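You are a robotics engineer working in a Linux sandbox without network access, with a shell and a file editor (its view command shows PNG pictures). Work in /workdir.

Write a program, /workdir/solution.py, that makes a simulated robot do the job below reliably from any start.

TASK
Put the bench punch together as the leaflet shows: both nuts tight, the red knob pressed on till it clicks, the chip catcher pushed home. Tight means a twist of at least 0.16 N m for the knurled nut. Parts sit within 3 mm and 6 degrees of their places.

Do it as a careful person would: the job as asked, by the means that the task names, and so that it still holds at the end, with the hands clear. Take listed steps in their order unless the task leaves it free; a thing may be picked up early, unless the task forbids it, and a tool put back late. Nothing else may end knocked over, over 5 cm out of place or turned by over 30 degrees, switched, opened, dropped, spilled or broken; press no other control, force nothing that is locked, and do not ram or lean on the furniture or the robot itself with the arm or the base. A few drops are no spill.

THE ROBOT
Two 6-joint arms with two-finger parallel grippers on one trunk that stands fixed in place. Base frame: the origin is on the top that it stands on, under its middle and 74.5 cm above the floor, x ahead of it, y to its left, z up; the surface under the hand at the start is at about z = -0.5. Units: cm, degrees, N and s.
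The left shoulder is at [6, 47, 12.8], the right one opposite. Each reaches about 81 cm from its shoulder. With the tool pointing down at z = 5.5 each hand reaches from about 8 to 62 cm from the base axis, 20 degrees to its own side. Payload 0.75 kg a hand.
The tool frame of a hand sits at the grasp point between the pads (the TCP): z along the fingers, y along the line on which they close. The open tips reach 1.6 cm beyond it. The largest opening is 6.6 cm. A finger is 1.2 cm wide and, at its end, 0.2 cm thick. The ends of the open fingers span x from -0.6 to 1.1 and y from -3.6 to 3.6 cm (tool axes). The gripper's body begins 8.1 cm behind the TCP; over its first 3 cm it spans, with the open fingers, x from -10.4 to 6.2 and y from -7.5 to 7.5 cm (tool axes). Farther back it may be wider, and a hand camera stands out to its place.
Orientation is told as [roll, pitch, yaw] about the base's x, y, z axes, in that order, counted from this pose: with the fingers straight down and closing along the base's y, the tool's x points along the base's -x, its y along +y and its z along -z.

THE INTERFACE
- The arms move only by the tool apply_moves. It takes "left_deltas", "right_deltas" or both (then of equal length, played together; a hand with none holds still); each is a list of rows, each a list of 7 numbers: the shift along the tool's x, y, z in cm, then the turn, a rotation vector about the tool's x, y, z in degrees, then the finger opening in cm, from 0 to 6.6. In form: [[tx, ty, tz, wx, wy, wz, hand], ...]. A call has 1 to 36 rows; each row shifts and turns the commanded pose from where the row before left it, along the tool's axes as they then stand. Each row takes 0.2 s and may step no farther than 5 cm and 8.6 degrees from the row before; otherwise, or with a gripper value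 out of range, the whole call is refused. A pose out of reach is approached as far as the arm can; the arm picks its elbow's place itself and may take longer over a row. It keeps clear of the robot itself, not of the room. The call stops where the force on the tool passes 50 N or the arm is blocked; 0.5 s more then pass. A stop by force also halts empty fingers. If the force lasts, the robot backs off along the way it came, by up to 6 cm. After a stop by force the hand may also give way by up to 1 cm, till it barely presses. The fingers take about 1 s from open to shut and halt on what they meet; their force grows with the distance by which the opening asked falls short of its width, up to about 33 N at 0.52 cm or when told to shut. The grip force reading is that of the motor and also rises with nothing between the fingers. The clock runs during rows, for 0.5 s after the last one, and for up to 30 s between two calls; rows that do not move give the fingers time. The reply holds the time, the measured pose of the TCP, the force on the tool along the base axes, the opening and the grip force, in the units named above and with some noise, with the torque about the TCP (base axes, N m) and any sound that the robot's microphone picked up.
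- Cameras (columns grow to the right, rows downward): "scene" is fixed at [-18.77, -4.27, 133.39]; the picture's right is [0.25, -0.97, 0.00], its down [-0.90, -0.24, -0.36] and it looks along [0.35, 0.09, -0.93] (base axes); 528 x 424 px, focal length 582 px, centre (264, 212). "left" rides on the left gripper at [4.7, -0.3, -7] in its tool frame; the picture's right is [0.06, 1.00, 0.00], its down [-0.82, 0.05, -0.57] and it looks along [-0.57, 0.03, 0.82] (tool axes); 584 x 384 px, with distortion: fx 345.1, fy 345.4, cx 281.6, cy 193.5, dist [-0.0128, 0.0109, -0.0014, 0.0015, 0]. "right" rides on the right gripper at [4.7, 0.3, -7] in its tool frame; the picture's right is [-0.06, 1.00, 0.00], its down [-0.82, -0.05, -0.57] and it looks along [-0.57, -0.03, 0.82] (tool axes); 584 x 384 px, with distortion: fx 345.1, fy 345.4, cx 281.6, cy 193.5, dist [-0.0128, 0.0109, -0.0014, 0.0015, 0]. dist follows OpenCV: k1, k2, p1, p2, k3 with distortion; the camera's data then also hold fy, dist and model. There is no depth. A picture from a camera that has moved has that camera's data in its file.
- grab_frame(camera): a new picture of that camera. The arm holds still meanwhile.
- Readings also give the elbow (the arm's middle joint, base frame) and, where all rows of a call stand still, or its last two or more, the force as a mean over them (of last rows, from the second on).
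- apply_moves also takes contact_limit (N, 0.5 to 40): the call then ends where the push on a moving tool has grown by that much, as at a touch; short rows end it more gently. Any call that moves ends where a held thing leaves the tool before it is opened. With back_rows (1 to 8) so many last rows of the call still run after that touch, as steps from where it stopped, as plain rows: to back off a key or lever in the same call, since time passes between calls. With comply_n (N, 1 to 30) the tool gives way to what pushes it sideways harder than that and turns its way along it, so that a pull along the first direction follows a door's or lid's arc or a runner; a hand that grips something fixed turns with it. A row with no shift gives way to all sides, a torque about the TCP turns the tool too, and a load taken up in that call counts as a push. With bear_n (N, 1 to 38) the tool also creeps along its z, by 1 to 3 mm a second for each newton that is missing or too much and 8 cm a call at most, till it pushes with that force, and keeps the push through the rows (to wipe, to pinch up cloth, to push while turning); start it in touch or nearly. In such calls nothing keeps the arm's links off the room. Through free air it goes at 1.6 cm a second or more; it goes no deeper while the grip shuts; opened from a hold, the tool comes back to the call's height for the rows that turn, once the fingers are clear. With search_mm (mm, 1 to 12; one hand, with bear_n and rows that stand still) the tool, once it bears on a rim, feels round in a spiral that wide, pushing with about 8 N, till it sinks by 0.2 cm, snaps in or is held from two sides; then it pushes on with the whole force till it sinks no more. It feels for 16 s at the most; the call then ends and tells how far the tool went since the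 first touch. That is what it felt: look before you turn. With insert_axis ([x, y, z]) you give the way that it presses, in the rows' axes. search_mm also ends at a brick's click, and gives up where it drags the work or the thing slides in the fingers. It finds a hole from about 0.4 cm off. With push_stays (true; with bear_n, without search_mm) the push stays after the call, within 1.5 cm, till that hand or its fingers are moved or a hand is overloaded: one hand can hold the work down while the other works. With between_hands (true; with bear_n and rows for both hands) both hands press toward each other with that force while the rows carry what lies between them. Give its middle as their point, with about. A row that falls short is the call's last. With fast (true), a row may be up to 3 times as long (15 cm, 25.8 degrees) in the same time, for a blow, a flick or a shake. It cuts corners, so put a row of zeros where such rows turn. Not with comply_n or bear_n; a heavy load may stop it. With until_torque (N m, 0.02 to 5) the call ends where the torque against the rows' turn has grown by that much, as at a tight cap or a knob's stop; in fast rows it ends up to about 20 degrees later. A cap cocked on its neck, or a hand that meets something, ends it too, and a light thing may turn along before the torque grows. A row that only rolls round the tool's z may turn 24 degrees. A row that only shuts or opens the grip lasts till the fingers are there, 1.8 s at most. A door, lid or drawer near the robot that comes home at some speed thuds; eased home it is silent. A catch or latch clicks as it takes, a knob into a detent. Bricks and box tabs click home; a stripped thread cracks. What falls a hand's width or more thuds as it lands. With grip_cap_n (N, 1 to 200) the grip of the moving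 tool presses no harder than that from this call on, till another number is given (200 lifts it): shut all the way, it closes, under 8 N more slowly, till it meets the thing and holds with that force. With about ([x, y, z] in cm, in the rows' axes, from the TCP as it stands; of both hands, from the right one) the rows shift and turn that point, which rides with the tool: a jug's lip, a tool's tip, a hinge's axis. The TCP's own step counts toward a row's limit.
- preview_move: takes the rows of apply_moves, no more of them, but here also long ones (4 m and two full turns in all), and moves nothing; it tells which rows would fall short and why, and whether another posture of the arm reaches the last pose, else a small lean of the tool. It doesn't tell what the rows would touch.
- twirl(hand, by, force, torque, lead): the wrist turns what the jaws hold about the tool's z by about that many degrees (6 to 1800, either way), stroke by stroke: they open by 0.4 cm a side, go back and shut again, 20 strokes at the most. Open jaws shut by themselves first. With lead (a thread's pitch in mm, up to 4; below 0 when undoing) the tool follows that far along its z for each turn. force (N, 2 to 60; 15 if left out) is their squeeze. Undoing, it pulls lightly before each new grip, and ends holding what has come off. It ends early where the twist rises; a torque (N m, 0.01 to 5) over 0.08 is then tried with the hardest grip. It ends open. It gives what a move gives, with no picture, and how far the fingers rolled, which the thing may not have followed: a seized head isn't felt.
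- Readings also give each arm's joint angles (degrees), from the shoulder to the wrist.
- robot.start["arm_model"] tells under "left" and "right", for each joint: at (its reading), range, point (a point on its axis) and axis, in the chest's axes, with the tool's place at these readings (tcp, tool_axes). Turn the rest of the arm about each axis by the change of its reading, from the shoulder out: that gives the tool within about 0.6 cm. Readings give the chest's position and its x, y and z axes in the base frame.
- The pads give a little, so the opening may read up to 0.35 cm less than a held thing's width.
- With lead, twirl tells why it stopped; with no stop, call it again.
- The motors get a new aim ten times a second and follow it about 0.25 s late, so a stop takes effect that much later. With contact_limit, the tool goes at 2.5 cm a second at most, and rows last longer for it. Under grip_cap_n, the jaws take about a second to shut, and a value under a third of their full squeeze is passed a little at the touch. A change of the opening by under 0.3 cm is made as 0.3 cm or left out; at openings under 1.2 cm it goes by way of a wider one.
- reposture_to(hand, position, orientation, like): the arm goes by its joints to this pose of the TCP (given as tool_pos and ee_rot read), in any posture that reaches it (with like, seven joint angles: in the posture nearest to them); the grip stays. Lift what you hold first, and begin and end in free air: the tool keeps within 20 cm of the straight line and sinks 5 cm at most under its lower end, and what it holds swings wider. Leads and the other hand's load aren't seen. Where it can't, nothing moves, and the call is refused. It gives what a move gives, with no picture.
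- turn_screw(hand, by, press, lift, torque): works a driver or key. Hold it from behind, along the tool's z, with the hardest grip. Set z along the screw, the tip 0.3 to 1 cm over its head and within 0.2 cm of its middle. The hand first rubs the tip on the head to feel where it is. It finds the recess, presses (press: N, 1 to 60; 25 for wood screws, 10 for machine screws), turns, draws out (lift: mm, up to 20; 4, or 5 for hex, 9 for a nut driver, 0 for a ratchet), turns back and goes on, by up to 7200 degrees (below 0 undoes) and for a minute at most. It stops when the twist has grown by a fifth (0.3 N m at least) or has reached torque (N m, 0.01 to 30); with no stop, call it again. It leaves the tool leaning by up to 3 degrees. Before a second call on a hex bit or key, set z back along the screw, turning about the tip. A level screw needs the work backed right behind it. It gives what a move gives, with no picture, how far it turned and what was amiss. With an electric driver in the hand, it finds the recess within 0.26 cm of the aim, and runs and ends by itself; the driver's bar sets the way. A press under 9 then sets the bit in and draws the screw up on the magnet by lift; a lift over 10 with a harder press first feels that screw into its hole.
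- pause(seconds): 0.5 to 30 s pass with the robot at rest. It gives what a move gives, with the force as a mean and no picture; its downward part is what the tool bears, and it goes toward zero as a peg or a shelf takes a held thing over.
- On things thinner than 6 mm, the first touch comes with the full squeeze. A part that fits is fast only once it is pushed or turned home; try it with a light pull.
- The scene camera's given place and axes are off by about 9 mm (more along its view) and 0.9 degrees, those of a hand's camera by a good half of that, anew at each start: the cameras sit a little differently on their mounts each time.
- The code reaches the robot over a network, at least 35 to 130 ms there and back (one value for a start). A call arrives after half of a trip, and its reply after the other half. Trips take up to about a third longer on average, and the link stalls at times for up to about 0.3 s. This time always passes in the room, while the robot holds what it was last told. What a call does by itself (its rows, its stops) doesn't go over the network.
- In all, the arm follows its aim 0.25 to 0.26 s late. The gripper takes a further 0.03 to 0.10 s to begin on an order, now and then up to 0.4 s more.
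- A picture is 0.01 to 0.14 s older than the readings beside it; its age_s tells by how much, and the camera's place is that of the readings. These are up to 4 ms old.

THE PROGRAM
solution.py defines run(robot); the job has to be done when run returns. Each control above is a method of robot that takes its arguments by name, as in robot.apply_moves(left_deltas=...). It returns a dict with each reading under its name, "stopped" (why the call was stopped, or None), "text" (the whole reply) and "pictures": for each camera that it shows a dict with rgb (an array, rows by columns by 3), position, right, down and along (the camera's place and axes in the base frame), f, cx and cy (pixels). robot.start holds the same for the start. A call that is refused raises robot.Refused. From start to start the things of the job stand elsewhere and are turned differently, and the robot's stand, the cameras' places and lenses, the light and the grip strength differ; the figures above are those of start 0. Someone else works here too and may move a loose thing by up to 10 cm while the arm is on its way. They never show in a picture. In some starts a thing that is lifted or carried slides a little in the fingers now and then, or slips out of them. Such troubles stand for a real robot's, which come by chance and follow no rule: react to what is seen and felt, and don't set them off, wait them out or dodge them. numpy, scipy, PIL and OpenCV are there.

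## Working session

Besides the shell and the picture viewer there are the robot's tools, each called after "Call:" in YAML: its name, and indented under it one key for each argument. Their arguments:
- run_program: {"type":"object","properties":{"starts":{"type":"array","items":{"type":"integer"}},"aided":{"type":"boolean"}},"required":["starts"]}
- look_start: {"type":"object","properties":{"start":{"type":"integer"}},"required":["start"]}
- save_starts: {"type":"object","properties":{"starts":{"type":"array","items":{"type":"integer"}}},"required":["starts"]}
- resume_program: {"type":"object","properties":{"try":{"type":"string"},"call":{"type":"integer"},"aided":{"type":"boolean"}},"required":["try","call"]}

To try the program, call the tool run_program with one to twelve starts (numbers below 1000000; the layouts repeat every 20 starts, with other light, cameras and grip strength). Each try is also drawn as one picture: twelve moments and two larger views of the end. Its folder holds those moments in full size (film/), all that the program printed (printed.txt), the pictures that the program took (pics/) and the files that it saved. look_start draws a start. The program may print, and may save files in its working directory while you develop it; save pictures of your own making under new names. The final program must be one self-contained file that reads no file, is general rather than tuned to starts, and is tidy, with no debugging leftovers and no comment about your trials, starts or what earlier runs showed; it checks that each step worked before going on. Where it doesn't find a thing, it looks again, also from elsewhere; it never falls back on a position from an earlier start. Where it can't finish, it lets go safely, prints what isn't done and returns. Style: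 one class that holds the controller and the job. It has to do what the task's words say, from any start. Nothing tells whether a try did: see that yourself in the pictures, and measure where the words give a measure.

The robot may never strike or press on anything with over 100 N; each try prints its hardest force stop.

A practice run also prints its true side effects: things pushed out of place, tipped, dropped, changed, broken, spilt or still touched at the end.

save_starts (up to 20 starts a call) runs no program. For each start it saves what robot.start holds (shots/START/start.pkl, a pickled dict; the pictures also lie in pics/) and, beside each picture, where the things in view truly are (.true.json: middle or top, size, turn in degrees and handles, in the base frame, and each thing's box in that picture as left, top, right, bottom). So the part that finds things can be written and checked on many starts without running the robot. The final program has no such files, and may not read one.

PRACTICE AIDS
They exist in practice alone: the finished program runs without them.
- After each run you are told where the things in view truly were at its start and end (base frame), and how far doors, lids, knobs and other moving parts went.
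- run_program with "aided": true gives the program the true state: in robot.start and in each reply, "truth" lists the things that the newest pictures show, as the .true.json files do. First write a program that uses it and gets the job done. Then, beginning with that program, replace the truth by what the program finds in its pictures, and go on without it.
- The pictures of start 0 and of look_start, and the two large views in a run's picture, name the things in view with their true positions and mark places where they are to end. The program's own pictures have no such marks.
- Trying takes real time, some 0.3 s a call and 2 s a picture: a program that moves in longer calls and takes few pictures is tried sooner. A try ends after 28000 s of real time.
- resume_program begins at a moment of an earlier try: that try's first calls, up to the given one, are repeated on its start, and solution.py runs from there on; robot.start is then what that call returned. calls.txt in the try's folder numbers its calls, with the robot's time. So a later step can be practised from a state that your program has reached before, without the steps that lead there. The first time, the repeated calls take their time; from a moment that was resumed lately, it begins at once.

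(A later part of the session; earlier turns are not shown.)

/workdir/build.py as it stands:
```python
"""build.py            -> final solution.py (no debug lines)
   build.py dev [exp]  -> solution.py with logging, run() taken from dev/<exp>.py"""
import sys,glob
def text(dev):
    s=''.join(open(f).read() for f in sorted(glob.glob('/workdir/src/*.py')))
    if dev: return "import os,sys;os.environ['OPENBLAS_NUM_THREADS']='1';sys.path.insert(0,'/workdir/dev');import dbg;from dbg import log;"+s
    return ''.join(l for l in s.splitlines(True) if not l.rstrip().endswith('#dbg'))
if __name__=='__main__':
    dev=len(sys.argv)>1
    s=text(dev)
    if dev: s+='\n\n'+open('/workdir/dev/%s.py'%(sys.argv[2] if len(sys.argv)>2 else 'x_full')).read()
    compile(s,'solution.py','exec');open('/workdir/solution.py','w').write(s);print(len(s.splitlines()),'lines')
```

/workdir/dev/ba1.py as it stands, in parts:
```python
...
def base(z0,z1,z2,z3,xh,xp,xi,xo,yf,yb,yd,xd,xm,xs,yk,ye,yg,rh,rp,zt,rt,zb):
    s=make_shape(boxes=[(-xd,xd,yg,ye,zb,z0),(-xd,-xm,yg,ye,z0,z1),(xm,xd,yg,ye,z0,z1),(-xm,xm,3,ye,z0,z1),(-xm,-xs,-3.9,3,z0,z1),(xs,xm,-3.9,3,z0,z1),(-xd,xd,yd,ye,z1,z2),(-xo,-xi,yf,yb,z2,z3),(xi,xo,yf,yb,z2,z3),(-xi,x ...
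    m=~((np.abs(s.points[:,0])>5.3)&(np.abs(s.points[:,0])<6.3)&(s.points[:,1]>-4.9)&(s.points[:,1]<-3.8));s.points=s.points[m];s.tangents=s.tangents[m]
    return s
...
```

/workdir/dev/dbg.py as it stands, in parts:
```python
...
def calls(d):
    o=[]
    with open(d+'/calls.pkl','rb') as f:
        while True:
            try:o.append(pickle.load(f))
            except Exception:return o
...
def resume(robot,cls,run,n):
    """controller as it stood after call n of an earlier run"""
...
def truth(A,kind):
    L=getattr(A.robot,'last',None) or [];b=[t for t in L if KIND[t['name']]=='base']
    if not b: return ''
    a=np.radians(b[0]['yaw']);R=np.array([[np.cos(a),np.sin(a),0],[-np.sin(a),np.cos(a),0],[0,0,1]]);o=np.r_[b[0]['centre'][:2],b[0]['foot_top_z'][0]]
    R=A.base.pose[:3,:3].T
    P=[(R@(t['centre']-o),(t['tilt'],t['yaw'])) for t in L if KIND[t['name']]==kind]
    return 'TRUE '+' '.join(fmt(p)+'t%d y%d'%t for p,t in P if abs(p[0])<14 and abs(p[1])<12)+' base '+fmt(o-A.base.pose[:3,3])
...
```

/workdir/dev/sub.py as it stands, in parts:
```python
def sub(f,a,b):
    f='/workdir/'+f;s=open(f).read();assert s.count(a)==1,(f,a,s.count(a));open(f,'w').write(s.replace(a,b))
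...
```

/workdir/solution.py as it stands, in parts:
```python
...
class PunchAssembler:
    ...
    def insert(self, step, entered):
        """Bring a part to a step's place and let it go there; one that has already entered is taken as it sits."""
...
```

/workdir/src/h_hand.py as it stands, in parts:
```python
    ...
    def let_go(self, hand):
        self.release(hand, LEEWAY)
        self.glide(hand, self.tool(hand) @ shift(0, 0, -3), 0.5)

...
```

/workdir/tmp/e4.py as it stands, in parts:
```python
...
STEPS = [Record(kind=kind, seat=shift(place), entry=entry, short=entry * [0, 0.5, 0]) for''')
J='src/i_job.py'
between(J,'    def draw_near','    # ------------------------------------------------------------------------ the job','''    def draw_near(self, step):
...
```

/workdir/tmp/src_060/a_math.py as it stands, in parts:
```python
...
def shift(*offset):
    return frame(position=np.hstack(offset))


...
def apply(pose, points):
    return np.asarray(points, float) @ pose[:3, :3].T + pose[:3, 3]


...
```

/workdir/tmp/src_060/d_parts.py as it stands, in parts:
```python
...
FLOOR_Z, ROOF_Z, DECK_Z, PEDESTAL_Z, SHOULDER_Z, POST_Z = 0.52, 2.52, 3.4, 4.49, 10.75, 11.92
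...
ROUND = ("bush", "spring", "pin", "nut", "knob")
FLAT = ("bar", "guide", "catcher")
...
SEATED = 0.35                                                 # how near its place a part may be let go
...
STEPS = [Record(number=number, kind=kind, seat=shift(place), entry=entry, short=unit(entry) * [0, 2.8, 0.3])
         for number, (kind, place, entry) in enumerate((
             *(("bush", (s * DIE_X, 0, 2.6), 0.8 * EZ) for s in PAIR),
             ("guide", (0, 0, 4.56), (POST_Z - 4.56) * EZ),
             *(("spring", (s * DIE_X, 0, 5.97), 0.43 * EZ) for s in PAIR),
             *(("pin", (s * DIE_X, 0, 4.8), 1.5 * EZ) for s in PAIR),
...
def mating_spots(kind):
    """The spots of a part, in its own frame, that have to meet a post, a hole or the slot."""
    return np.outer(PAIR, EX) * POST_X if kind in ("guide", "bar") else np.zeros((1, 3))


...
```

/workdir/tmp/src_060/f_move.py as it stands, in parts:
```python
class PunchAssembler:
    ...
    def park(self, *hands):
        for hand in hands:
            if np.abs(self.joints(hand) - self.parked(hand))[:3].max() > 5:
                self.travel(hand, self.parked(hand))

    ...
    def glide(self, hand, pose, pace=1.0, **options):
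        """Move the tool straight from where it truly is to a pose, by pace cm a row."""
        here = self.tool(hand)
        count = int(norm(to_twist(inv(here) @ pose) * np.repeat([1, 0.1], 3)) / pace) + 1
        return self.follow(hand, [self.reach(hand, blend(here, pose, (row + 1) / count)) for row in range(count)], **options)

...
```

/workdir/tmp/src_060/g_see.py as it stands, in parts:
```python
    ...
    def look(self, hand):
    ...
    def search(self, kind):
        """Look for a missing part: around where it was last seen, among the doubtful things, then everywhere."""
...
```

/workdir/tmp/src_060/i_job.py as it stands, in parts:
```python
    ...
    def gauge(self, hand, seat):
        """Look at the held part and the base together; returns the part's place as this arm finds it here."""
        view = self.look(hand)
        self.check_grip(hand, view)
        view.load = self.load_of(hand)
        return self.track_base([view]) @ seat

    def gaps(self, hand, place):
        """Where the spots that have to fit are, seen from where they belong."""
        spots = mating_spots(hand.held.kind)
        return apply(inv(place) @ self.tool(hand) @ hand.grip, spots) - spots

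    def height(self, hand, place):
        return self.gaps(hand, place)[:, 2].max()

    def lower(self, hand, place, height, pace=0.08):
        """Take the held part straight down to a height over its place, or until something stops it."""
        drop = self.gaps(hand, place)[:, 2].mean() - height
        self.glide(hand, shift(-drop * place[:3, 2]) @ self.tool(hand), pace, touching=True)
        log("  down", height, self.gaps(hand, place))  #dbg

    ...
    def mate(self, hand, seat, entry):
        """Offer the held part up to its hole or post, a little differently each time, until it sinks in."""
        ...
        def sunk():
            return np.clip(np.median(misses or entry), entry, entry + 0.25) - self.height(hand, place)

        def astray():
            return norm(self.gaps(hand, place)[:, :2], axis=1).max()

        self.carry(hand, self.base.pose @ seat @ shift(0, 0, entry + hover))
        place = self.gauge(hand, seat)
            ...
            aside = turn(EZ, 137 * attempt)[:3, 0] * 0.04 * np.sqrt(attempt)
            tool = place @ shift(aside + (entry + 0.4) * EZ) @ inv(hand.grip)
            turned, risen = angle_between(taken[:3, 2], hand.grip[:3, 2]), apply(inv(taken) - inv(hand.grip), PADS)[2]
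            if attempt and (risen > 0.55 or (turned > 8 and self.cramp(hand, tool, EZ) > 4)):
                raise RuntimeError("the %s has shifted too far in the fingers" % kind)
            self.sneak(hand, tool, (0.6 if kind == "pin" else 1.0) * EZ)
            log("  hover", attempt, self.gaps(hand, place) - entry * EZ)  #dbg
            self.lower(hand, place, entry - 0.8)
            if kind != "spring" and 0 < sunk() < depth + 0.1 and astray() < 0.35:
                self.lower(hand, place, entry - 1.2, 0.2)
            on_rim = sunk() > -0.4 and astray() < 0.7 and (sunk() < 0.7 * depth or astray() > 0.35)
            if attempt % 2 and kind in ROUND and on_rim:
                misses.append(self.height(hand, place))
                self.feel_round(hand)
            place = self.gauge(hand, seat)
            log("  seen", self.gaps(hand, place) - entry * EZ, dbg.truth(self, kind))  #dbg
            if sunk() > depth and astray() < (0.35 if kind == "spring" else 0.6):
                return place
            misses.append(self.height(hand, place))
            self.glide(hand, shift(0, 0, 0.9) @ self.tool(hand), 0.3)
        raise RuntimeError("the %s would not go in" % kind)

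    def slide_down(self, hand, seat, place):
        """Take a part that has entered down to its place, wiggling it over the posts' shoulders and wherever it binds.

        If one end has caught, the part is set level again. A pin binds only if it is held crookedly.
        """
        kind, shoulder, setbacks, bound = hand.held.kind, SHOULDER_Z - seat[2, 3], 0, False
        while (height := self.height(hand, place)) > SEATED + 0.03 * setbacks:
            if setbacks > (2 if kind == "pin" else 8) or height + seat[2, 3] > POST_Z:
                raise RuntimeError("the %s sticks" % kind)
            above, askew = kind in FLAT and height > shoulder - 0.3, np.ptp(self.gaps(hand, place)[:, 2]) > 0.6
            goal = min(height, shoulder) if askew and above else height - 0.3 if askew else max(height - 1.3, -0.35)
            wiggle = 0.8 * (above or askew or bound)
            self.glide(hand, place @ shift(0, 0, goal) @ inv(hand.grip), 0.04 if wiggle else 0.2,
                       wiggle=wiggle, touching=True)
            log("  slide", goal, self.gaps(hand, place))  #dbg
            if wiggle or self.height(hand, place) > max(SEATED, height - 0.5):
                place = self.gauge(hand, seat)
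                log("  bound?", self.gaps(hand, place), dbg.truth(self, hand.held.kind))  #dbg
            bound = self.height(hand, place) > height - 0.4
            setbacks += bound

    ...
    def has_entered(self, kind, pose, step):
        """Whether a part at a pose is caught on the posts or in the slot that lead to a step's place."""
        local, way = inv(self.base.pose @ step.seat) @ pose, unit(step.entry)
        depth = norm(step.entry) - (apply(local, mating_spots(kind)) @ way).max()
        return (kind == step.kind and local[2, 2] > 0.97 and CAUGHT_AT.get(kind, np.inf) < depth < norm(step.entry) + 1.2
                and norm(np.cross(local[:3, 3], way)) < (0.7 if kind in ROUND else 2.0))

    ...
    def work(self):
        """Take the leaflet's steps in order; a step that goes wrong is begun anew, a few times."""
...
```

```bash
cd /workdir && cp tmp/final_056.py solution.py; grep -H "TROUBLE\|Error" runs/060_*/log.txt | cut -c1-170; echo; grep "DONE\|draw\|TROUBLE\|plan" runs/060_start188/log.txt | cut -c1-170; python3 - <<'E'
import sys;sys.path.insert(0,'dev')
import dbg,numpy as np
C=dbg.calls('runs/060_start188');last=None
for c in C:
    for t in c['reply'].get('truth') or []:
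        if t['name']=='bench punch base':
            p=np.r_[t['centre'][:2],t['yaw']]
            if last is None or np.abs((p-last)*[1,1,.2]).max()>.3: print(c['n'],p);last=p
E
```

```text
runs/060_start184/log.txt: 591  1227  129 TROUBLE 9 the right arm was stopped on its way
runs/060_start185/log.txt:  71   160   74 TROUBLE 0 the bush is no longer where it was seen
runs/060_start188/log.txt: 180   405   83 TROUBLE 2 the guide sticks
runs/060_start188/log.txt: 222   486   91 TROUBLE 2 the guide has slipped
runs/060_start190/log.txt: 382   900  123 TROUBLE 6 the pin sticks
runs/060_start190/log.txt: 907  1994  177 TROUBLE 11 the fingers missed the catcher
runs/060_start198/log.txt: 717  1554  142 TROUBLE 11 the catcher is no longer where it was seen
runs/060_start198/log.txt: 743  1616  149 TROUBLE 11 there is no room for the hand
runs/060_start198/log.txt: 763  1676  157 TROUBLE 11 the catcher is no longer where it was seen

  69   156   65 plan bush 0.38 r1:1.5 r0:0.1 [19.44 -5.91]
 102   230   68 DONE 0 bush
 108   246   72 plan bush 0.35 r0:1.5 r0:0.1 [25.90 -1.23]
 131   292   74 DONE 1 bush
 137   309   76 plan guide 0.67 l3:1.6 l9:0.3 [23.27 -3.56]
 180   405   83 TROUBLE 2 the guide sticks
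 198   442   89 plan guide 0.47 r5:1.6 r0:0.1 [23.23 -3.71]
 222   486   91 TROUBLE 2 the guide has slipped
 240   518   98 plan guide 0.56 r5:1.7 r0:0.2 [21.43 1.73]
 270   583  102 DONE 2 guide
 276   606  105 plan spring 0.37 r0:1.5 r0:0.1 [17.29 2.05]
 299   648  107 DONE 3 spring
 304   662  110 plan spring 0.37 r0:1.5 r0:0.1 [25.33 2.21]
 327   705  112 DONE 4 spring
 332   719  116 plan pin 0.37 r0:1.5 r0:0.1 [17.32 2.05]
 361   779  120 DONE 5 pin
 391   793  125 plan pin 10.76 r50:3.9 r39:3.4 r40:2.8 r49:1.8 [14.58 -12.00]
 413   847  130 plan pin 2.64 r41:2.8 r40:1.1 [24.92 1.47]
 443   917  133 DONE 6 pin
 449   938  135 plan bar 0.46 l0:1.6 l0:0.2 [21.47 1.86]
 478   999  139 DONE 7 bar
 485  1019  141 plan nut 0.35 r0:1.5 r0:0.1 [11.09 1.59]
 619  1296  148 DONE 8 nut
 643  1310  151 plan nut 2.72 r1:1.5 r2:2.5 [31.33 2.06]
 792  1610  157 DONE 9 nut
 798  1634  160 plan knob 0.39 l1:1.5 l0:0.1 [21.28 1.37]
 830  1696  164 DONE 10 knob
 844  1713  166 plan catcher 6.31 l0:2.3 l0:2.2 r19:2.0 r19:1.0 [10.64 -8.92]
 870  1786  170 plan catcher 1.55 r20:1.8 r19:1.0 [21.50 -6.87]
 923  1891  175 DONE 11 catcher
0 [22.8 -3.9 36. ]
206 [21.  -1.6  9. ]
208 [20.1  2.1 -8. ]
210 [20.3  1.8 -5. ]
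212 [20.6  1.8 -3. ]
213 [20.9  1.7 -1. ]
214 [21.1  1.6  1. ]
```

```bash
cd /workdir && awk '$1>=137 && $1<=272' runs/060_start188/log.txt | grep -v sneak | cut -c1-210; awk '$1>=584 && $1<=596' runs/060_start184/log.txt | cut -c1-330
```

```text
 137   309   76 plan guide 0.67 l3:1.6 l9:0.3 [23.27 -3.56]
 139   314   76   before grip 0.56 131.72 [0.05 0.00 0.01 0.01 0.08 -0.02]
 144   322   76   gripped guide 3.57 3.58
 146   325   76   in hand guide 0.67 102.79 True [-0.01 -0.01 0.10 0.04 0.25 -0.43]
 149   337   77   in hand guide 0.59 94.09 True [-0.04 -0.01 0.10 -0.06 -1.52 -0.10]
 149   337   77   base 1.00 70.00 True [0.06 0.05 -0.02 0.01 0.04 0.06]
 153   344   77   hover 0 [0.03 -0.11 0.37 0.03 -0.05 0.36]
 154   348   77   down 6.56 [0.00 -0.11 6.73 0.00 -0.22 6.64]
 155   348   77   in hand guide 0.63 95.74 True [0.01 0.00 0.00 -0.14 -4.47 0.48]
 155   348   77   base 1.00 68.00 True [0.01 0.00 -0.02 -0.02 0.05 0.02]
 155   348   77   seen [0.09 -0.04 -1.41 0.04 -0.32 0.09] TRUE [0.04 -0.28 12.40]t3 y35 base [-0.07 -0.12 0.02]
 160   356   77   hover 1 [0.03 0.13 0.29 0.03 0.11 0.34]
 161   360   77   down 6.56 [-0.07 -0.16 6.89 -0.07 -0.04 6.79]
 162   360   78   in hand guide 0.68 102.72 True [0.00 -0.01 -0.01 -0.71 -0.98 0.02]
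 162   360   78   base 0.93 74.00 True [-0.03 0.01 -0.02 -0.02 0.03 0.00]
 162   360   78   seen [-0.02 -0.13 -0.63 -0.03 -0.09 -0.38] TRUE [0.02 -0.14 12.50]t2 y36 base [-0.04 -0.11 0.02]
 163   367   78   slide 5.68 [0.06 -0.37 6.33 0.06 -0.13 6.14]
 164   367   78   in hand guide 0.61 95.59 True [-0.02 -0.00 -0.00 -0.14 2.83 -0.77]
 164   367   79   base 0.89 73.00 True [0.02 -0.02 0.01 -0.05 -0.03 -0.05]
 164   367   79   bound? [0.05 -0.48 6.81 0.00 0.01 5.58] TRUE [0.04 -0.28 11.90]t6 y38 base [-0.07 -0.11 0.02]
 165   371   79   slide 6.19 [0.01 -0.39 6.53 0.01 -0.06 6.41]
 166   371   79   in hand guide 0.56 88.89 True [-0.00 0.01 0.02 -0.22 2.24 -0.38]
 166   371   79   base 0.99 73.00 True [0.02 0.00 -0.01 -0.05 0.02 0.01]
 166   371   79   bound? [-0.05 -0.42 6.92 -0.07 -0.00 6.02] TRUE [0.04 -0.28 12.20]t4 y37 base [-0.09 -0.12 0.02]
 167   375   79   slide 6.19 [-0.05 -0.53 6.75 -0.06 -0.09 6.49]
 168   375   79   in hand guide 0.57 87.91 True [0.13 -0.01 -0.05 0.49 -0.81 0.30]
 168   375   80   base 0.78 65.89 True [-0.00 0.00 0.01 -0.10 0.08 -0.04]
 168   375   80   bound? [-0.16 -0.53 6.66 -0.17 -0.15 6.71] TRUE [-0.02 -0.36 12.30]t3 y37 base [-0.08 -0.12 0.02]
 169   383   80   slide 5.41 [-0.09 -0.60 6.45 -0.09 -0.16 6.07]
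 170   383   80   in hand guide 0.58 88.82 True [0.01 0.00 -0.01 0.03 1.28 0.03]
 170   383   80   base 0.92 82.78 True [-0.01 -0.05 -0.02 -0.17 0.04 -0.31]
 170   383   80   bound? [-0.08 -0.61 6.73 -0.11 -0.08 5.87] TRUE [0.04 -0.28 11.90]t6 y37 base [-0.00 -0.17 0.02]
 171   386   80   slide 6.19 [-0.09 -0.30 6.49 -0.09 -0.16 6.39]
 172   386   81   in hand guide 0.68 106.09 True [-0.01 -0.00 0.01 -0.08 1.47 -0.09]
 172   386   81   base 1.00 66.00 True [-0.02 -0.02 -0.01 -0.04 0.04 -0.07]
 172   386   81   bound? [-0.09 -0.28 6.73 -0.10 -0.10 6.10] TRUE [0.02 -0.14 12.00]t5 y36 base [0.00 -0.14 0.02]
 173   389   81   slide 6.19 [-0.06 -0.35 6.68 -0.07 0.00 6.52]
 174   389   81   in hand guide 0.65 102.27 True [0.00 -0.00 -0.00 -0.20 -0.09 0.03]
 174   389   81   base 1.00 67.00 True [0.01 0.01 -0.01 -0.02 0.03 -0.06]
 174   389   82   bound? [-0.07 -0.36 6.67 -0.07 -0.01 6.54] TRUE [0.02 -0.14 12.20]t4 y37 base [0.00 -0.16 0.02]
 175   397   82   slide 5.37 [-0.06 -0.50 6.41 -0.06 -0.19 6.16]
 176   397   82   in hand guide 0.64 99.31 True [-0.03 0.00 0.01 -0.15 1.99 -0.21]
 176   397   82   base 0.86 77.27 True [-0.01 -0.05 -0.02 -0.08 0.08 0.01]
 176   397   82   bound? [-0.05 -0.48 6.75 -0.07 -0.13 5.82] TRUE [0.05 -0.28 11.90]t6 y37 base [-0.02 -0.12 0.02]
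 177   401   82   slide 6.19 [-0.04 -0.37 6.54 -0.04 -0.05 6.35]
 178   401   82   in hand guide 0.60 94.83 True [-0.01 -0.00 0.01 0.25 2.10 0.22]
 178   401   83   base 1.00 66.00 True [0.01 0.02 -0.00 -0.05 0.03 -0.06]
 178   401   83   bound? [-0.05 -0.35 6.88 -0.07 -0.10 5.93] TRUE [0.10 -0.20 12.10]t5 y36 base [-0.01 -0.13 0.02]
 179   405   83   slide 6.19 [-0.04 -0.51 6.58 -0.04 -0.14 6.38]
 180   405   83   in hand guide 0.59 98.56 True [0.02 -0.00 -0.00 0.31 1.21 0.05]
 180   405   83   base 0.98 63.58 True [-0.02 -0.01 -0.01 -0.05 0.06 -0.03]
 180   405   83   bound? [-0.06 -0.50 6.80 -0.07 -0.13 6.19] TRUE [0.05 -0.28 12.10]t4 y37 base [-0.01 -0.11 0.02]
 180   405   83 TROUBLE 2 the guide sticks
 183   408   83   >> preview_move None every row is in reach
 185   412   85   base 0.79 418.35 True [0.06 0.02 -0.04 -0.01 -0.11 -0.07]
 186   412   85   >> preview_move None every row is in reach
 190   421   86   base 0.76 819.98 True [-0.00 -0.04 -0.06 -0.28 -0.50 0.10]
 190   421   86   trace -31:0.5 72:6.4 71:6.4 12:6.7 72:6.4
 190   421   86 confirm guide 0.73 72.04 6.38 [0.03 -0.35 6.37 1.62 5.46 1.40] TRUE [0.05 -0.28 11.80]t6 y37 base [-0.06 -0.13 0.02]
 192   426   87   base 0.80 1216.05 True [-0.02 -0.03 -0.09 -0.58 -0.28 -0.09]
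 192   426   88   trace -35:0.5 93:6.4 94:6.4 9:6.6 2:5.9
 192   426   88 confirm guide 0.68 93.70 6.40 [0.01 -0.37 6.39 2.19 5.46 1.34] TRUE [0.05 -0.28 11.80]t6 y37 base [-0.06 -0.09 0.02]
 193   426   88   >> preview_move None every row is in reach
 197   436   88 inspect guide 2 guide 0.73 72.37 tilt 5.42 [23.09 -4.18 10.09] [0.01 -0.04 -0.06]
 198   442   89 plan guide 0.47 r5:1.6 r0:0.1 [23.23 -3.71]
 200   449   90   before grip 0.74 119.60 [-0.00 0.04 -0.01 0.00 -0.10 -0.16]
 205   457   90   gripped guide 3.57 3.58
 207   460   90   in hand guide 0.64 124.35 False [-0.09 0.02 0.31 1.22 3.41 -0.07]
 209   463   90   in hand guide 0.60 135.80 False [0.07 -0.05 0.81 1.85 18.05 0.67]
 209   463   91   base 0.25 8.10 True [0.04 0.15 -0.00 0.00 0.00 0.15]
 213   470   91   hover 0 [0.05 -0.08 0.07 0.05 -0.26 -0.06]
 214   474   91   down 6.56 [0.13 -0.12 6.81 0.13 -0.28 6.79]
 215   474   91   in hand guide 0.72 153.91 False [0.13 0.02 0.10 0.50 5.62 -0.83]
 215   474   91   base 0.26 16.24 True [0.04 -0.08 0.01 0.08 -0.03 -0.17]
 215   474   91   seen [-0.07 -0.26 0.28 -0.17 -0.13 -1.73] TRUE [-1.69 -5.80 12.10]t6 y36 base [-1.86 5.51 0.02]
 217   476   91   >> apply_moves stopped in row 3 (right hand): the held thing left the tool; the commanded pose is now the measured one stopped in row 3 (right hand): the held thing left the tool; the commande
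 220   482   91   hover 1 [0.00 0.09 0.47 0.00 0.03 0.46]
 221   486   91   down 6.56 [0.05 0.09 6.68 0.05 0.19 6.67]
 222   486   91 TROUBLE 2 the guide has slipped
 224   490   93   base 0.63 640.96 False [1.76 5.67 -0.03 -0.12 -0.19 -35.07]
 234   501   97 flat guide 0.82 [-0.00 -9.87 -0.00 -6.94 105.37 -32.08] [21.59 -0.92 3.21]
 235   501   97   >> preview_move None every row is in reach
 239   512   97 inspect guide 2 guide 0.81 97.46 tilt 5.29 [21.56 -1.02 3.25] [-0.03 -0.11 0.04]
 240   518   98 plan guide 0.56 r5:1.7 r0:0.2 [21.43 1.73]
 242   526   98   before grip 0.69 123.47 [0.06 -0.01 0.01 0.00 -0.03 -0.17]
 247   534   98   gripped guide 3.57 3.58
 249   537   99   in hand guide 0.67 109.47 True [-0.11 0.02 0.18 -0.70 -0.76 -0.25]
 251   543   99   in hand guide 0.71 137.11 False [-0.01 0.00 0.02 0.89 4.07 1.12]
 251   543  100   base 1.00 26.00 True [0.00 0.12 0.01 -0.02 -0.04 0.44]
 255   550  100   hover 0 [0.03 0.00 0.39 0.03 0.05 0.43]
 256   554  100   down 6.56 [0.07 -0.09 6.40 0.07 0.01 6.48]
 257   554  100   in hand guide 0.69 131.44 True [0.00 -0.00 -0.00 1.06 -0.35 -0.11]
 257   554  100   base 0.92 33.01 True [0.03 -0.02 0.01 -0.05 -0.01 0.58]
 257   554  100   seen [0.04 -0.00 -1.03 0.04 -0.09 -0.81] TRUE [-0.10 0.00 12.10]t0 y1 base [0.07 -0.03 0.02]
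 258   562  100   slide 5.25 [0.11 -0.02 5.15 0.11 -0.01 5.13]
 259   562  100   in hand guide 0.69 121.59 True [-0.01 -0.00 0.00 0.23 0.34 -0.44]
 259   562  101   base 0.84 66.00 True [0.06 0.02 -0.01 0.02 -0.03 0.17]
 259   562  101   bound? [0.05 -0.08 5.24 0.05 0.03 5.09] TRUE [0.00 0.00 10.80]t2 y2 base [0.01 -0.05 0.02]
 260   565  101   slide 3.94 [0.08 -0.00 3.92 0.08 0.01 3.83]
 261   567  101   slide 2.62 [0.09 -0.02 2.49 0.09 -0.03 2.40]
 262   569  101   slide 1.19 [0.09 -0.06 1.13 0.09 -0.06 1.04]
 263   571  101   slide -0.17 [0.11 -0.01 -0.08 0.11 -0.01 -0.10]
 266   575  101   >> preview_move None every row is in reach
 270   583  102   base 0.78 982.84 True [0.02 0.00 -0.04 0.09 0.13 0.01]
 270   583  102   trace 85:0.0 85:0.0 86:0.0 85:0.0 86:0.0
 270   583  102 confirm guide 0.78 84.91 0.04 [0.02 0.03 0.00 -0.77 -0.15 0.09] TRUE [0.00 0.00 5.50]t0 y2 base [-0.01 -0.05 0.02]
 270   583  102 DONE 2 guide
 587  1219  128   base 0.79 1107.27 True [0.04 0.11 -0.02 0.14 -0.03 0.04]
 587  1219  128   trace 16:0.1 16:0.1 16:0.1 16:0.1 16:0.1
 587  1219  128 confirm nut 0.87 15.95 0.11 [0.04 0.07 0.08 -0.54 0.15 0.00] TRUE [-10.19 0.07 11.50]t0 y-84 base [-0.28 -0.33 -0.23]
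 587  1219  128 DONE 8 nut
 590  1224  129   >> preview_move None every row is in reach
 591  1224  129   >> apply_moves None right hand out of reach, approached as far as the arm can: row 9 (row 9: the arm would meet the robot's body; short by 0.3 cm and 5.0 degrees)
 591  1227  129 TROUBLE 9 the right arm was stopped on its way
 593  1231  131   base 0.83 491.21 True [0.01 0.04 0.03 0.38 0.06 -0.06]
 594  1231  131   >> preview_move None every row is in reach
```

```bash
cd /workdir/dev && cat t_see.py; python3 t_see.py 060_start188 3 0.9 162 164 170 180 190 192; sed -n 1,58p ../src/d_parts.py
```

```text
"""t_see.py run cols scale n... : the last picture at or before each call"""
from v import *
G=src();A,V,C=replay(sys.argv[1],G);ns=[max(k for k in V.idx if k<=int(n)) for n in sys.argv[4:]]
show([V[n].rgb for n in ns],int(sys.argv[2]),float(sys.argv[3]),labels=ns,gamma=0.65)


# ---------------------------------------------------------------------------- the things on the bench
# Each thing's frame is in the middle of its underside, z up as the leaflet shows it. The base's slot faces -y.

POST_X, DIE_X = 10.2, 4.0
FLOOR_Z, ROOF_Z, DECK_Z, PEDESTAL_Z, SHOULDER_Z, POST_Z = 0.52, 2.52, 3.4, 4.49, 10.75, 11.92
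PAIR = (-1, 1)
ROUND = ("bush", "spring", "pin", "nut", "knob")
FLAT = ("bar", "guide", "catcher")
BOARDS = ("parts board", "bar board")
FIXTURES = ("base", *BOARDS)
SOLID = ("base", *FLAT, *ROUND)
TIGHT, WRIST_FRICTION = 0.16, 0.12                            # N m
HOLD_DOWN = 28                                                # N on the base while the catcher goes in
SEATED = 0.35                                                 # how near its place a part may be let go
TRIES = 9                                                     # of each step
SURE = 18                                                     # merit of a fit that leaves no doubt


def mirrored(x0, x1, *rest):
    return [(-x1, -x0, *rest), (x0, x1, *rest)]


SHAPES = {
    "base": make_shape(
        boxes=[(-11.8, 11.8, -5, 5, 0.22, FLOOR_Z), *mirrored(6.04, 11.8, -5, 5, 0.4, ROOF_Z),
               *mirrored(5.65, 7, -3.95, 4.9, 0.4, ROOF_Z), (-7, 7, 3.5, 5, 0.4, ROOF_Z),
               (-11.8, 11.8, -2.98, 5, ROOF_Z, DECK_Z), (-10, 10, 1.36, 2.97, DECK_Z, PEDESTAL_Z),
               *mirrored(9.14, 11.54, -1.98, 2.97, DECK_Z, PEDESTAL_Z)],
        rods=[(s * POST_X, 0, 0.395, PEDESTAL_Z, POST_Z - 0.05) for s in PAIR],
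        rings=[(s * DIE_X, 0, 0.76, DECK_Z) for s in PAIR]),
    "bush": make_shape(rods=[(0, 0, 0.67, 0, 0.82), (0, 0, 1.1, 0.8, 1.7)],
                       rings=[(0, 0, 0.31, 0), (0, 0, 0.31, 1.7)], spacing=0.13),
    "guide": make_shape(boxes=[(-11.39, 11.39, -1.79, 1.79, 0, 1.36)],
                        rods=[(s * DIE_X, 0, 0.45, 1.36, 1.8) for s in PAIR],
                        rings=[(s * x, 0, r, z) for s in PAIR for x, r, z in (
                            (POST_X, 0.42, 0), (POST_X, 0.42, 1.36), (DIE_X, 0.31, 0), (DIE_X, 0.31, 1.8))]),
    "spring": make_shape(rods=[(0, 0, 0.82, 0.08, 2.32)], rings=[(0, 0, 0.64, 0.08), (0, 0, 0.64, 2.32)], spacing=0.13),
    "pin": make_shape(rods=[(0, 0, 0.3, 0.08, 3.62), (0, 0, 0.85, 3.6, 4.6)], rings=[(0, 0, 0.75, 4.7)], spacing=0.13),
    "bar": make_shape(boxes=[(-11.38, 11.38, -1.99, 1.99, 0, 1.09)], rods=[(0, 0, 0.4, 1.09, 2.05)],
                      rings=[(s * POST_X, 0, 0.44, z) for s in PAIR for z in (0, 1.09)]),
    "nut": make_shape(rods=[(0, 0, 0.81, 0, 0.42), (0, 0, 1.34, 0.4, 1.4)],
                      rings=[(0, 0, 0.43, 0), (0, 0, 0.43, 1.4)], spacing=0.13),
    "knob": make_shape(rods=[(0, 0, 1.11, 0, 1.35), (0, 0, 2.17, 1.33, 2.18)], rings=[(0, 0, 1.27, 2.7)], spacing=0.2),
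    "catcher": make_shape(boxes=[(-5.4, 5.4, -2.15, 4.42, 0, 0.2), *mirrored(5.22, 5.4, -2.15, 4.42, 0, 1.8),
                                 (-5.4, 5.4, -2.15, -1.97, 0, 1.8), (-5.4, 5.4, 4.24, 4.42, 0, 1.8),
                                 (-1.18, 1.18, -4.45, -2.15, 0.25, 1.5)]),
    "parts board": make_shape(
        boxes=[(-8.48, 8.48, -13.48, 13.48, 0, 0.8), *mirrored(1.91, 5.09, -4.09, -0.91, 0.8, 1.68),
               *mirrored(2.11, 4.89, 8.11, 10.89, 0.8, 3.58)],
        rods=[(s * 3.5, 3.5, 0.4, 0.8, 1.9) for s in PAIR],
        rings=[(s * 3.5, y, r, z) for s in PAIR for y, r, z in ((-2.5, 0.76, 1.68), (9.5, 0.345, 3.58))], spacing=0.4),
    "bar board": make_shape(boxes=[(-12.48, 12.48, -13.48, 13.48, 0, 0.8), *mirrored(6.1, 6.9, 0.05, 4.65, 0.8, 1.78),
                                   *mirrored(6.1, 6.9, 7.65, 12.2, 0.8, 1.78)], spacing=0.4),
    "leaflet": make_shape(boxes=[(-21, 21, 0, 29.7, -0.3, 0)], spacing=0.7),
    "wall": make_shape(boxes=[(-100, 100, 0, 20, 0, 80)], spacing=10),
}
```

View /workdir/tmp/a.png

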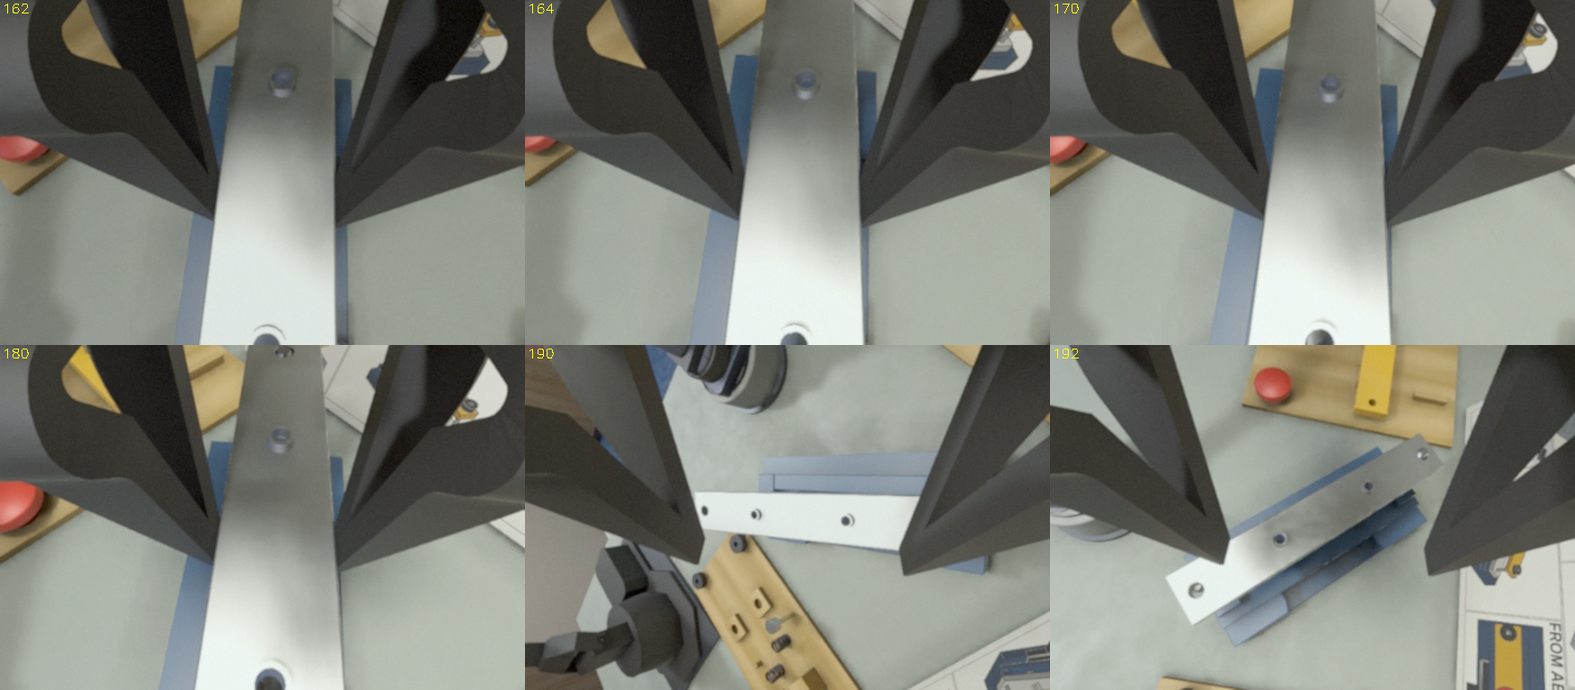

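```bash
cd /workdir && python3 - <<'E'
import glob,re
for f in sorted(glob.glob('runs/0[456]*/log.txt')):
    if f[5:8] not in ('045','052','055','060'): continue
    seq=[];kind=None
    for l in open(f):
        m=re.search(r'bound\? \[([^\]]*)\]',l)
        if m and len(m[1].split())==6:
            g=list(map(float,m[1].split()));seq.append('%.2f/%.2f(%.2f)'%(max(g[2],g[5]),min(g[2],g[5]),max((g[0]**2+g[1]**2)**.5,(g[3]**2+g[4]**2)**.5)))
        if 'DONE' in l or 'TROUBLE' in l:
            if len(seq)>1: print(f[5:17],l.split()[3:][-1],*seq)
            seq=[]
E
```

```text
045_start68/ guide 6.60/6.47(0.10) 5.51/5.27(0.09)
045_start85/ bar 1.36/1.23(0.08) 1.34/1.24(0.10) 0.10/0.01(0.09)
045_start92/ guide 5.87/5.67(0.10) 0.67/-0.30(0.15) 0.73/0.60(0.07) 0.39/0.31(0.05)
045_start97/ sticks 5.94/5.68(0.07) 5.33/5.10(0.10) 4.52/4.40(0.13) 4.01/3.78(0.08) 2.22/1.94(0.04) 1.67/1.30(0.06) 1.51/1.06(0.06) 1.07/0.94(0.06) 1.06/1.01(0.07) 0.97/0.95(0.14) 1.05/0.83(0.08) 1.00/0.99(0.12) 0.97/0.85(0.09) 0.93/0.88(0.12)
052_start127 guide 6.32/6.07(0.11) 4.73/4.69(0.18)
055_start141 sticks 1.39/1.27(0.13) 1.37/1.24(0.13) 1.36/1.26(0.17) 1.35/1.26(0.15) 1.34/1.26(0.18) 1.36/1.27(0.14) 1.35/1.24(0.19) 1.35/1.25(0.22) 1.35/1.26(0.19)
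055_start144 guide 6.24/6.05(0.12) 6.24/6.07(0.13) 5.00/4.99(0.16)
055_start144 bar 1.38/1.12(0.18) 0.15/0.05(0.04)
055_start145 guide 6.15/6.15(0.07) 4.55/4.34(0.09)
055_start148 guide 5.81/5.18(0.06) 5.62/5.41(0.10) 4.70/4.60(0.09)
055_start152 guide 6.06/4.97(0.13) 6.16/6.05(0.06) 4.81/4.66(0.08)
055_start157 bar 1.21/1.18(0.09) 0.06/-0.04(0.08)
060_start188 sticks 6.81/5.58(0.48) 6.92/6.02(0.42) 6.71/6.66(0.55) 6.73/5.87(0.62) 6.73/6.10(0.29) 6.67/6.54(0.37) 6.75/5.82(0.48) 6.88/5.93(0.35) 6.80/6.19(0.50)
```

```bash
cd /workdir && python3 - <<'E'
import sys;sys.path.insert(0,'dev')
from sub import sub
f='src/i_job.py'
sub(f,'''        return self.gaps(hand, place)[:, 2].max()

''','''        return self.gaps(hand, place)[:, 2].max()

    def astray(self, hand, place):
        return norm(self.gaps(hand, place)[:, :2], axis=1).max()

''')
sub(f,'''        def astray():
            return norm(self.gaps(hand, place)[:, :2], axis=1).max()

''','')
sub(f,'''0 < sunk() < depth + 0.1 and astray() < 0.35:
                self.lower(hand, place, entry - 1.2, 0.2)
            on_rim = sunk() > -0.4 and astray() < 0.7 and (sunk() < 0.7 * depth or astray() > 0.35)
''','''0 < sunk() < depth + 0.1 and self.astray(hand, place) < 0.35:
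                self.lower(hand, place, entry - 1.2, 0.2)
            astray = self.astray(hand, place)
            on_rim = sunk() > -0.4 and astray < 0.7 and (sunk() < 0.7 * depth or astray > 0.35)
''')
sub(f,'''sunk() > depth and astray() < (''','''sunk() > depth and self.astray(hand, place) < (''')
sub(f,'''        If one end has caught, the part is set level again. A pin binds only if it is held crookedly.
        """
        kind, shoulder, setbacks, bound = hand.held.kind, SHOULDER_Z - seat[2, 3], 0, False
        while (height := self.height(hand, place)) > SEATED + 0.03 * setbacks:
            if setbacks > (2 if kind == "pin" else 8) or height + seat[2, 3] > POST_Z:
                raise RuntimeError("the %s sticks" % kind)
''','''        If one end has caught, the part is set level again; if it has missed its post, the part is eased off and offered
        up anew. A pin binds only if it is held crookedly.
        """
        kind, shoulder, top, setbacks, bound = hand.held.kind, SHOULDER_Z - seat[2, 3], POST_Z - seat[2, 3], 0, False
        while (height := self.height(hand, place)) > SEATED + 0.03 * setbacks:
            if setbacks > (2 if kind == "pin" else 8) or (kind in ROUND and height > top):
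                raise RuntimeError("the %s sticks" % kind)
            if kind in FLAT and (height > top or (height > shoulder and self.astray(hand, place) > 0.33)):
                for goal in (height - 0.3, top + 0.8):
                    self.glide(hand, place @ shift(0, 0, goal) @ inv(hand.grip), 0.04, wiggle=0.8, touching=True)
                    log("  eased off", self.gaps(hand, place), self.look(hand) and dbg.truth(self, kind))  #dbg
                place, setbacks, bound = self.mate(hand, seat, top), setbacks + 2, False
                continue
''')
sub(f,'''is caught on the posts or in the slot that lead to a step's place."""''','''is caught on a post or in the slot that lead to a step's place."""''')
sub(f,'''(apply(local, mating_spots(kind)) @ way).max()''','''(apply(local, mating_spots(kind)) @ way).min()''')
E
cat > dev/x_g.py <<'E'
import traceback
class Stop(BaseException): pass
def run(robot):
    n=162 if robot.start['time']<400 else 192
    A=dbg.resume(robot,PunchAssembler,'060_start188',n);A.home=A.base.pose
    old=A.do_step
    def do_step(step):
        if step.number>=3: raise Stop
        old(step)
    A.do_step=do_step
    try:
        if n==162:
            h=A.hands[0];s=STEPS[2];A.slide_down(h,s.seat,A.gauge(h,s.seat));A.let_go(h);raise Stop
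        A.work()
    except Stop: A.park(*A.hands)
    except Exception: log(traceback.format_exc());print('EXC')
E
python3 build.py dev x_g
```

```text
2048 lines
```

Call:
resume_program:
  try: "060_start188"
  call: 192
  aided: true

```text
start 188: the program ran to its end; ended at 509 s after 36 calls; force stops 0; side effects: none; picture: runs/061_start188/film.png
truly, at the start (base frame, cm): bench punch base middle [22.8, -3.9, 5.3], turned 36.0 degrees; chip catcher middle [19.4, 30.6, 1.0], turned -149.0 degrees; guide block middle [39.8, 30.2, 1.8], turned -107.0 degrees; press bar middle [30.3, 23.1, 2.2], turned -97.0 degrees; die bush middle [16.0, -24.1, 1.0], turned -97.0 degrees; punch spring middle [25.7, -24.9, 1.3], turned -97.0 degrees; cutter pin middle [24.3, -21.1, 2.5], turned 31.0 degrees; die bush middle [19.8, -35.3, 1.0], turned -160.0 degrees; punch spring middle [27.6, -29.3, 1.3], turned -79.0 degrees; cutter pin middle [29.0, -39.5, 1.7], turned -52.0 degrees; knurled nut middle [12.1, -20.0, 0.8], turned -46.0 degrees; knurled nut middle [8.9, -31.3, 0.8], turned 24.0 degrees; palm knob middle [17.1, 14.3, 1.5], turned 58.0 degrees; punch leaflet middle [49.5, -6.6, 12.6], turned -97.0 degrees; punch parts board middle [21.8, -28.0, 1.1], turned -97.0 degrees; punch bar board middle [28.1, 23.3, 0.2], turned -97.0 degrees
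truly, at the end (base frame, cm): bench punch base middle [22.9, -4.1, 5.3], turned 35.0 degrees; chip catcher middle [19.4, 30.6, 1.0], turned -149.0 degrees; guide block middle [22.8, -4.2, 4.8], turned 35.0 degrees; press bar middle [30.3, 23.1, 2.2], turned -97.0 degrees; punch spring middle [25.7, -24.9, 1.3], turned -97.0 degrees; cutter pin middle [24.3, -21.1, 2.5], turned 31.0 degrees; punch spring middle [27.6, -29.3, 1.3], turned -79.0 degrees; knurled nut middle [12.1, -20.0, 0.8], turned -46.0 degrees; knurled nut middle [8.9, -31.3, 0.8], turned 24.0 degrees; palm knob middle [17.1, 14.3, 1.5], turned 58.0 degrees; punch parts board middle [21.8, -28.0, 1.1], turned -97.0 degrees; punch bar board middle [28.1, 23.3, 0.2], turned -97.0 degrees
```

Call:
resume_program:
  try: "060_start188"
  call: 162
  aided: true

```text
start 188: the program ran to its end; ended at 421 s after 25 calls; force stops 0; side effects: none; picture: runs/062_start188/film.png
truly, at the start (base frame, cm): bench punch base middle [22.8, -3.9, 5.3], turned 36.0 degrees; chip catcher middle [19.4, 30.6, 1.0], turned -149.0 degrees; guide block middle [39.8, 30.2, 1.8], turned -107.0 degrees; press bar middle [30.3, 23.1, 2.2], turned -97.0 degrees; die bush middle [16.0, -24.1, 1.0], turned -97.0 degrees; punch spring middle [25.7, -24.9, 1.3], turned -97.0 degrees; cutter pin middle [24.3, -21.1, 2.5], turned 31.0 degrees; die bush middle [19.8, -35.3, 1.0], turned -160.0 degrees; punch spring middle [27.6, -29.3, 1.3], turned -79.0 degrees; cutter pin middle [29.0, -39.5, 1.7], turned -52.0 degrees; knurled nut middle [12.1, -20.0, 0.8], turned -46.0 degrees; knurled nut middle [8.9, -31.3, 0.8], turned 24.0 degrees; palm knob middle [17.1, 14.3, 1.5], turned 58.0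 degrees; punch leaflet middle [49.5, -6.6, 12.6], turned -97.0 degrees; punch parts board middle [21.8, -28.0, 1.1], turned -97.0 degrees; punch bar board middle [28.1, 23.3, 0.2], turned -97.0 degrees
truly, at the end (base frame, cm): bench punch base middle [22.9, -3.9, 5.3], turned 36.0 degrees; chip catcher middle [19.4, 30.6, 1.0], turned -149.0 degrees; guide block middle [22.9, -3.9, 4.8], turned 36.0 degrees; press bar middle [30.3, 23.1, 2.2], turned -97.0 degrees; die bush middle [19.5, -6.3, 2.8], turned -20.0 degrees; punch spring middle [25.7, -24.9, 1.3], turned -97.0 degrees; cutter pin middle [24.3, -21.1, 2.5], turned 31.0 degrees; punch spring middle [27.6, -29.3, 1.3], turned -79.0 degrees; knurled nut middle [12.1, -20.0, 0.8], turned -46.0 degrees; knurled nut middle [8.9, -31.3, 0.8], turned 24.0 degrees; palm knob middle [17.1, 14.3, 1.5], turned 58.0 degrees; punch parts board middle [21.8, -28.0, 1.1], turned -97.0 degrees; punch bar board middle [28.1, 23.3, 0.2], turned -97.0 degrees
```

```bash
cd /workdir && cp tmp/final_056.py solution.py; for d in $(ls -d runs/06[1-9]*); do echo == $d; grep -v "sneak\|preview" $d/log.txt | cut -c1-190; done
```

```text
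== runs/061_start188
 195   438    1   before grip 0.77 125.63 [0.04 -0.01 0.00 -0.01 -0.00 -0.15]
 200   446    1   gripped guide 3.57 3.58
 201   446    1   in hand guide 0.68 109.60 True [-0.05 -0.01 -0.01 0.76 -0.03 0.26]
 201   446    2   base 0.95 62.44 True [-0.03 0.01 -0.01 -0.05 0.05 0.05]
 203   452    2   eased off [-0.03 -0.09 6.74 -0.03 -0.06 6.64] TRUE [0.00 0.00 12.20]t2 y35 base [-0.03 -0.08 0.02]
 206   461    2   eased off [-0.07 -0.12 7.88 -0.07 -0.03 7.86] TRUE [0.00 0.00 13.40]t2 y36 base [-0.03 -0.18 0.02]
 208   462    2   in hand guide 0.67 122.80 True [0.01 0.04 0.02 -0.24 1.07 0.12]
 208   462    2   base 1.00 26.00 True [-0.08 -0.03 -0.01 -0.02 0.05 -0.05]
 213   471    2   hover 0 [-0.04 0.05 0.31 -0.04 0.03 0.37]
 214   475    2   down 6.56 [-0.09 0.05 6.38 -0.09 0.03 6.40]
 215   475    3   in hand guide 0.71 131.03 True [-0.02 -0.04 -0.01 0.48 0.03 -0.29]
 215   475    3   base 1.00 55.00 True [-0.01 -0.01 0.02 -0.10 0.01 0.01]
 215   475    3   seen [-0.05 -0.05 -1.00 -0.05 0.03 -1.00] TRUE [-0.08 0.06 11.90]t1 y36 base [0.02 -0.09 0.02]
 216   483    3   slide 5.06 [0.06 -0.08 4.83 0.06 -0.02 4.83]
 217   483    3   in hand guide 0.73 117.08 True [-0.01 -0.00 -0.02 0.83 -0.31 -0.19]
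 217   483    3   base 1.00 56.00 True [0.02 -0.04 -0.02 -0.05 -0.00 -0.02]
 217   483    3   bound? [0.05 -0.08 4.83 0.05 0.05 4.93] TRUE [0.00 0.00 10.40]t1 y36 base [-0.01 -0.07 0.02]
 218   485    3   slide 3.63 [0.04 -0.04 3.48 0.04 -0.00 3.48]
 219   488    3   slide 2.18 [0.07 -0.00 1.97 0.07 0.01 1.93]
 220   490    3   slide 0.67 [0.06 0.00 0.42 0.06 -0.01 0.41]
 221   491    3   slide -0.35 [0.07 0.05 0.05 0.07 0.03 0.04]
 227   501    4   base 0.83 710.28 True [0.00 0.05 -0.01 -0.11 -0.14 -0.01]
 227   501    4   trace 85:0.1 86:0.1 86:0.1 87:0.1 87:0.1
 227   501    4 confirm guide 0.80 85.34 0.09 [-0.04 -0.08 0.01 0.06 -0.10 0.03] TRUE [-0.14 -0.02 5.50]t0 y35 base [0.01 -0.12 0.02]
 227   501    4 DONE 2 guide
== runs/062_start188
 163   360    1   in hand guide 0.66 100.47 True [-0.00 0.00 0.02 0.16 0.22 0.00]
 163   360    1   base 0.91 73.00 True [-0.02 0.01 -0.00 -0.04 -0.01 -0.00]
 164   368    1   slide 5.60 [0.07 -0.41 6.28 0.07 -0.15 6.13]
 165   368    2   in hand guide 0.60 93.89 True [-0.02 -0.01 -0.02 -0.38 2.97 -0.75]
 165   368    2   base 0.83 72.00 True [0.04 -0.06 0.00 -0.05 0.05 -0.14]
 165   368    2   bound? [0.02 -0.47 6.80 -0.02 0.03 5.61] TRUE [0.04 -0.28 11.90]t6 y37 base [-0.08 -0.09 0.02]
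 167   372    2   eased off [0.08 -0.29 6.62 0.08 0.03 6.54] TRUE [0.10 -0.20 12.20]t4 y37 base [-0.08 -0.09 0.02]
 170   381    2   eased off [-0.12 -0.41 8.16 -0.13 -0.13 8.05] TRUE [-0.18 -0.24 13.80]t4 y37 base [0.02 -0.09 0.02]
 172   382    2   in hand guide 0.55 88.42 True [-0.01 0.01 0.02 -0.05 1.95 -0.21]
 172   382    3   base 0.99 76.90 True [0.01 0.01 0.01 -0.03 0.02 -0.06]
 176   390    3   hover 0 [-0.09 -0.02 0.52 -0.09 -0.07 0.49]
 177   394    3   down 6.56 [0.00 -0.03 6.50 0.00 0.01 6.50]
 178   394    3   in hand guide 0.59 94.02 True [0.00 0.00 0.00 -0.09 0.02 -0.04]
 178   394    3   base 0.99 70.00 True [0.02 -0.02 -0.01 -0.04 -0.00 -0.03]
 178   394    3   seen [-0.01 -0.02 -0.84 -0.01 0.04 -0.85] TRUE [0.00 0.00 12.20]t2 y36 base [-0.01 -0.09 0.02]
 179   402    3   slide 5.22 [0.03 0.10 5.04 0.03 0.15 5.00]
 180   402    4   in hand guide 0.59 94.18 True [0.00 0.00 0.00 0.07 -0.22 0.05]
 180   402    4   base 0.99 66.56 True [0.03 0.04 -0.02 -0.04 0.02 0.12]
 180   402    4   bound? [0.01 0.08 5.01 0.01 0.08 5.06] TRUE [0.06 0.08 10.70]t1 y36 base [-0.00 -0.14 0.02]
 181   405    4   slide 3.76 [0.02 -0.02 3.62 0.02 0.09 3.63]
 182   407    4   slide 2.33 [0.00 -0.04 2.40 0.00 0.09 2.39]
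 183   409    4   slide 1.10 [0.04 -0.03 1.24 0.04 0.10 1.27]
 184   411    4   slide -0.03 [0.05 -0.07 0.10 0.05 0.03 0.12]
```

```bash
cd /workdir && awk 'length>125 && !/#dbg/' src/*.py; python3 build.py && cp solution.py tmp/final_063.py && cp -r src tmp/src_063 && grep -n "dbg\|log(\|open(" solution.py; python3 -c "import solution"
```

```text
1996 lines
```

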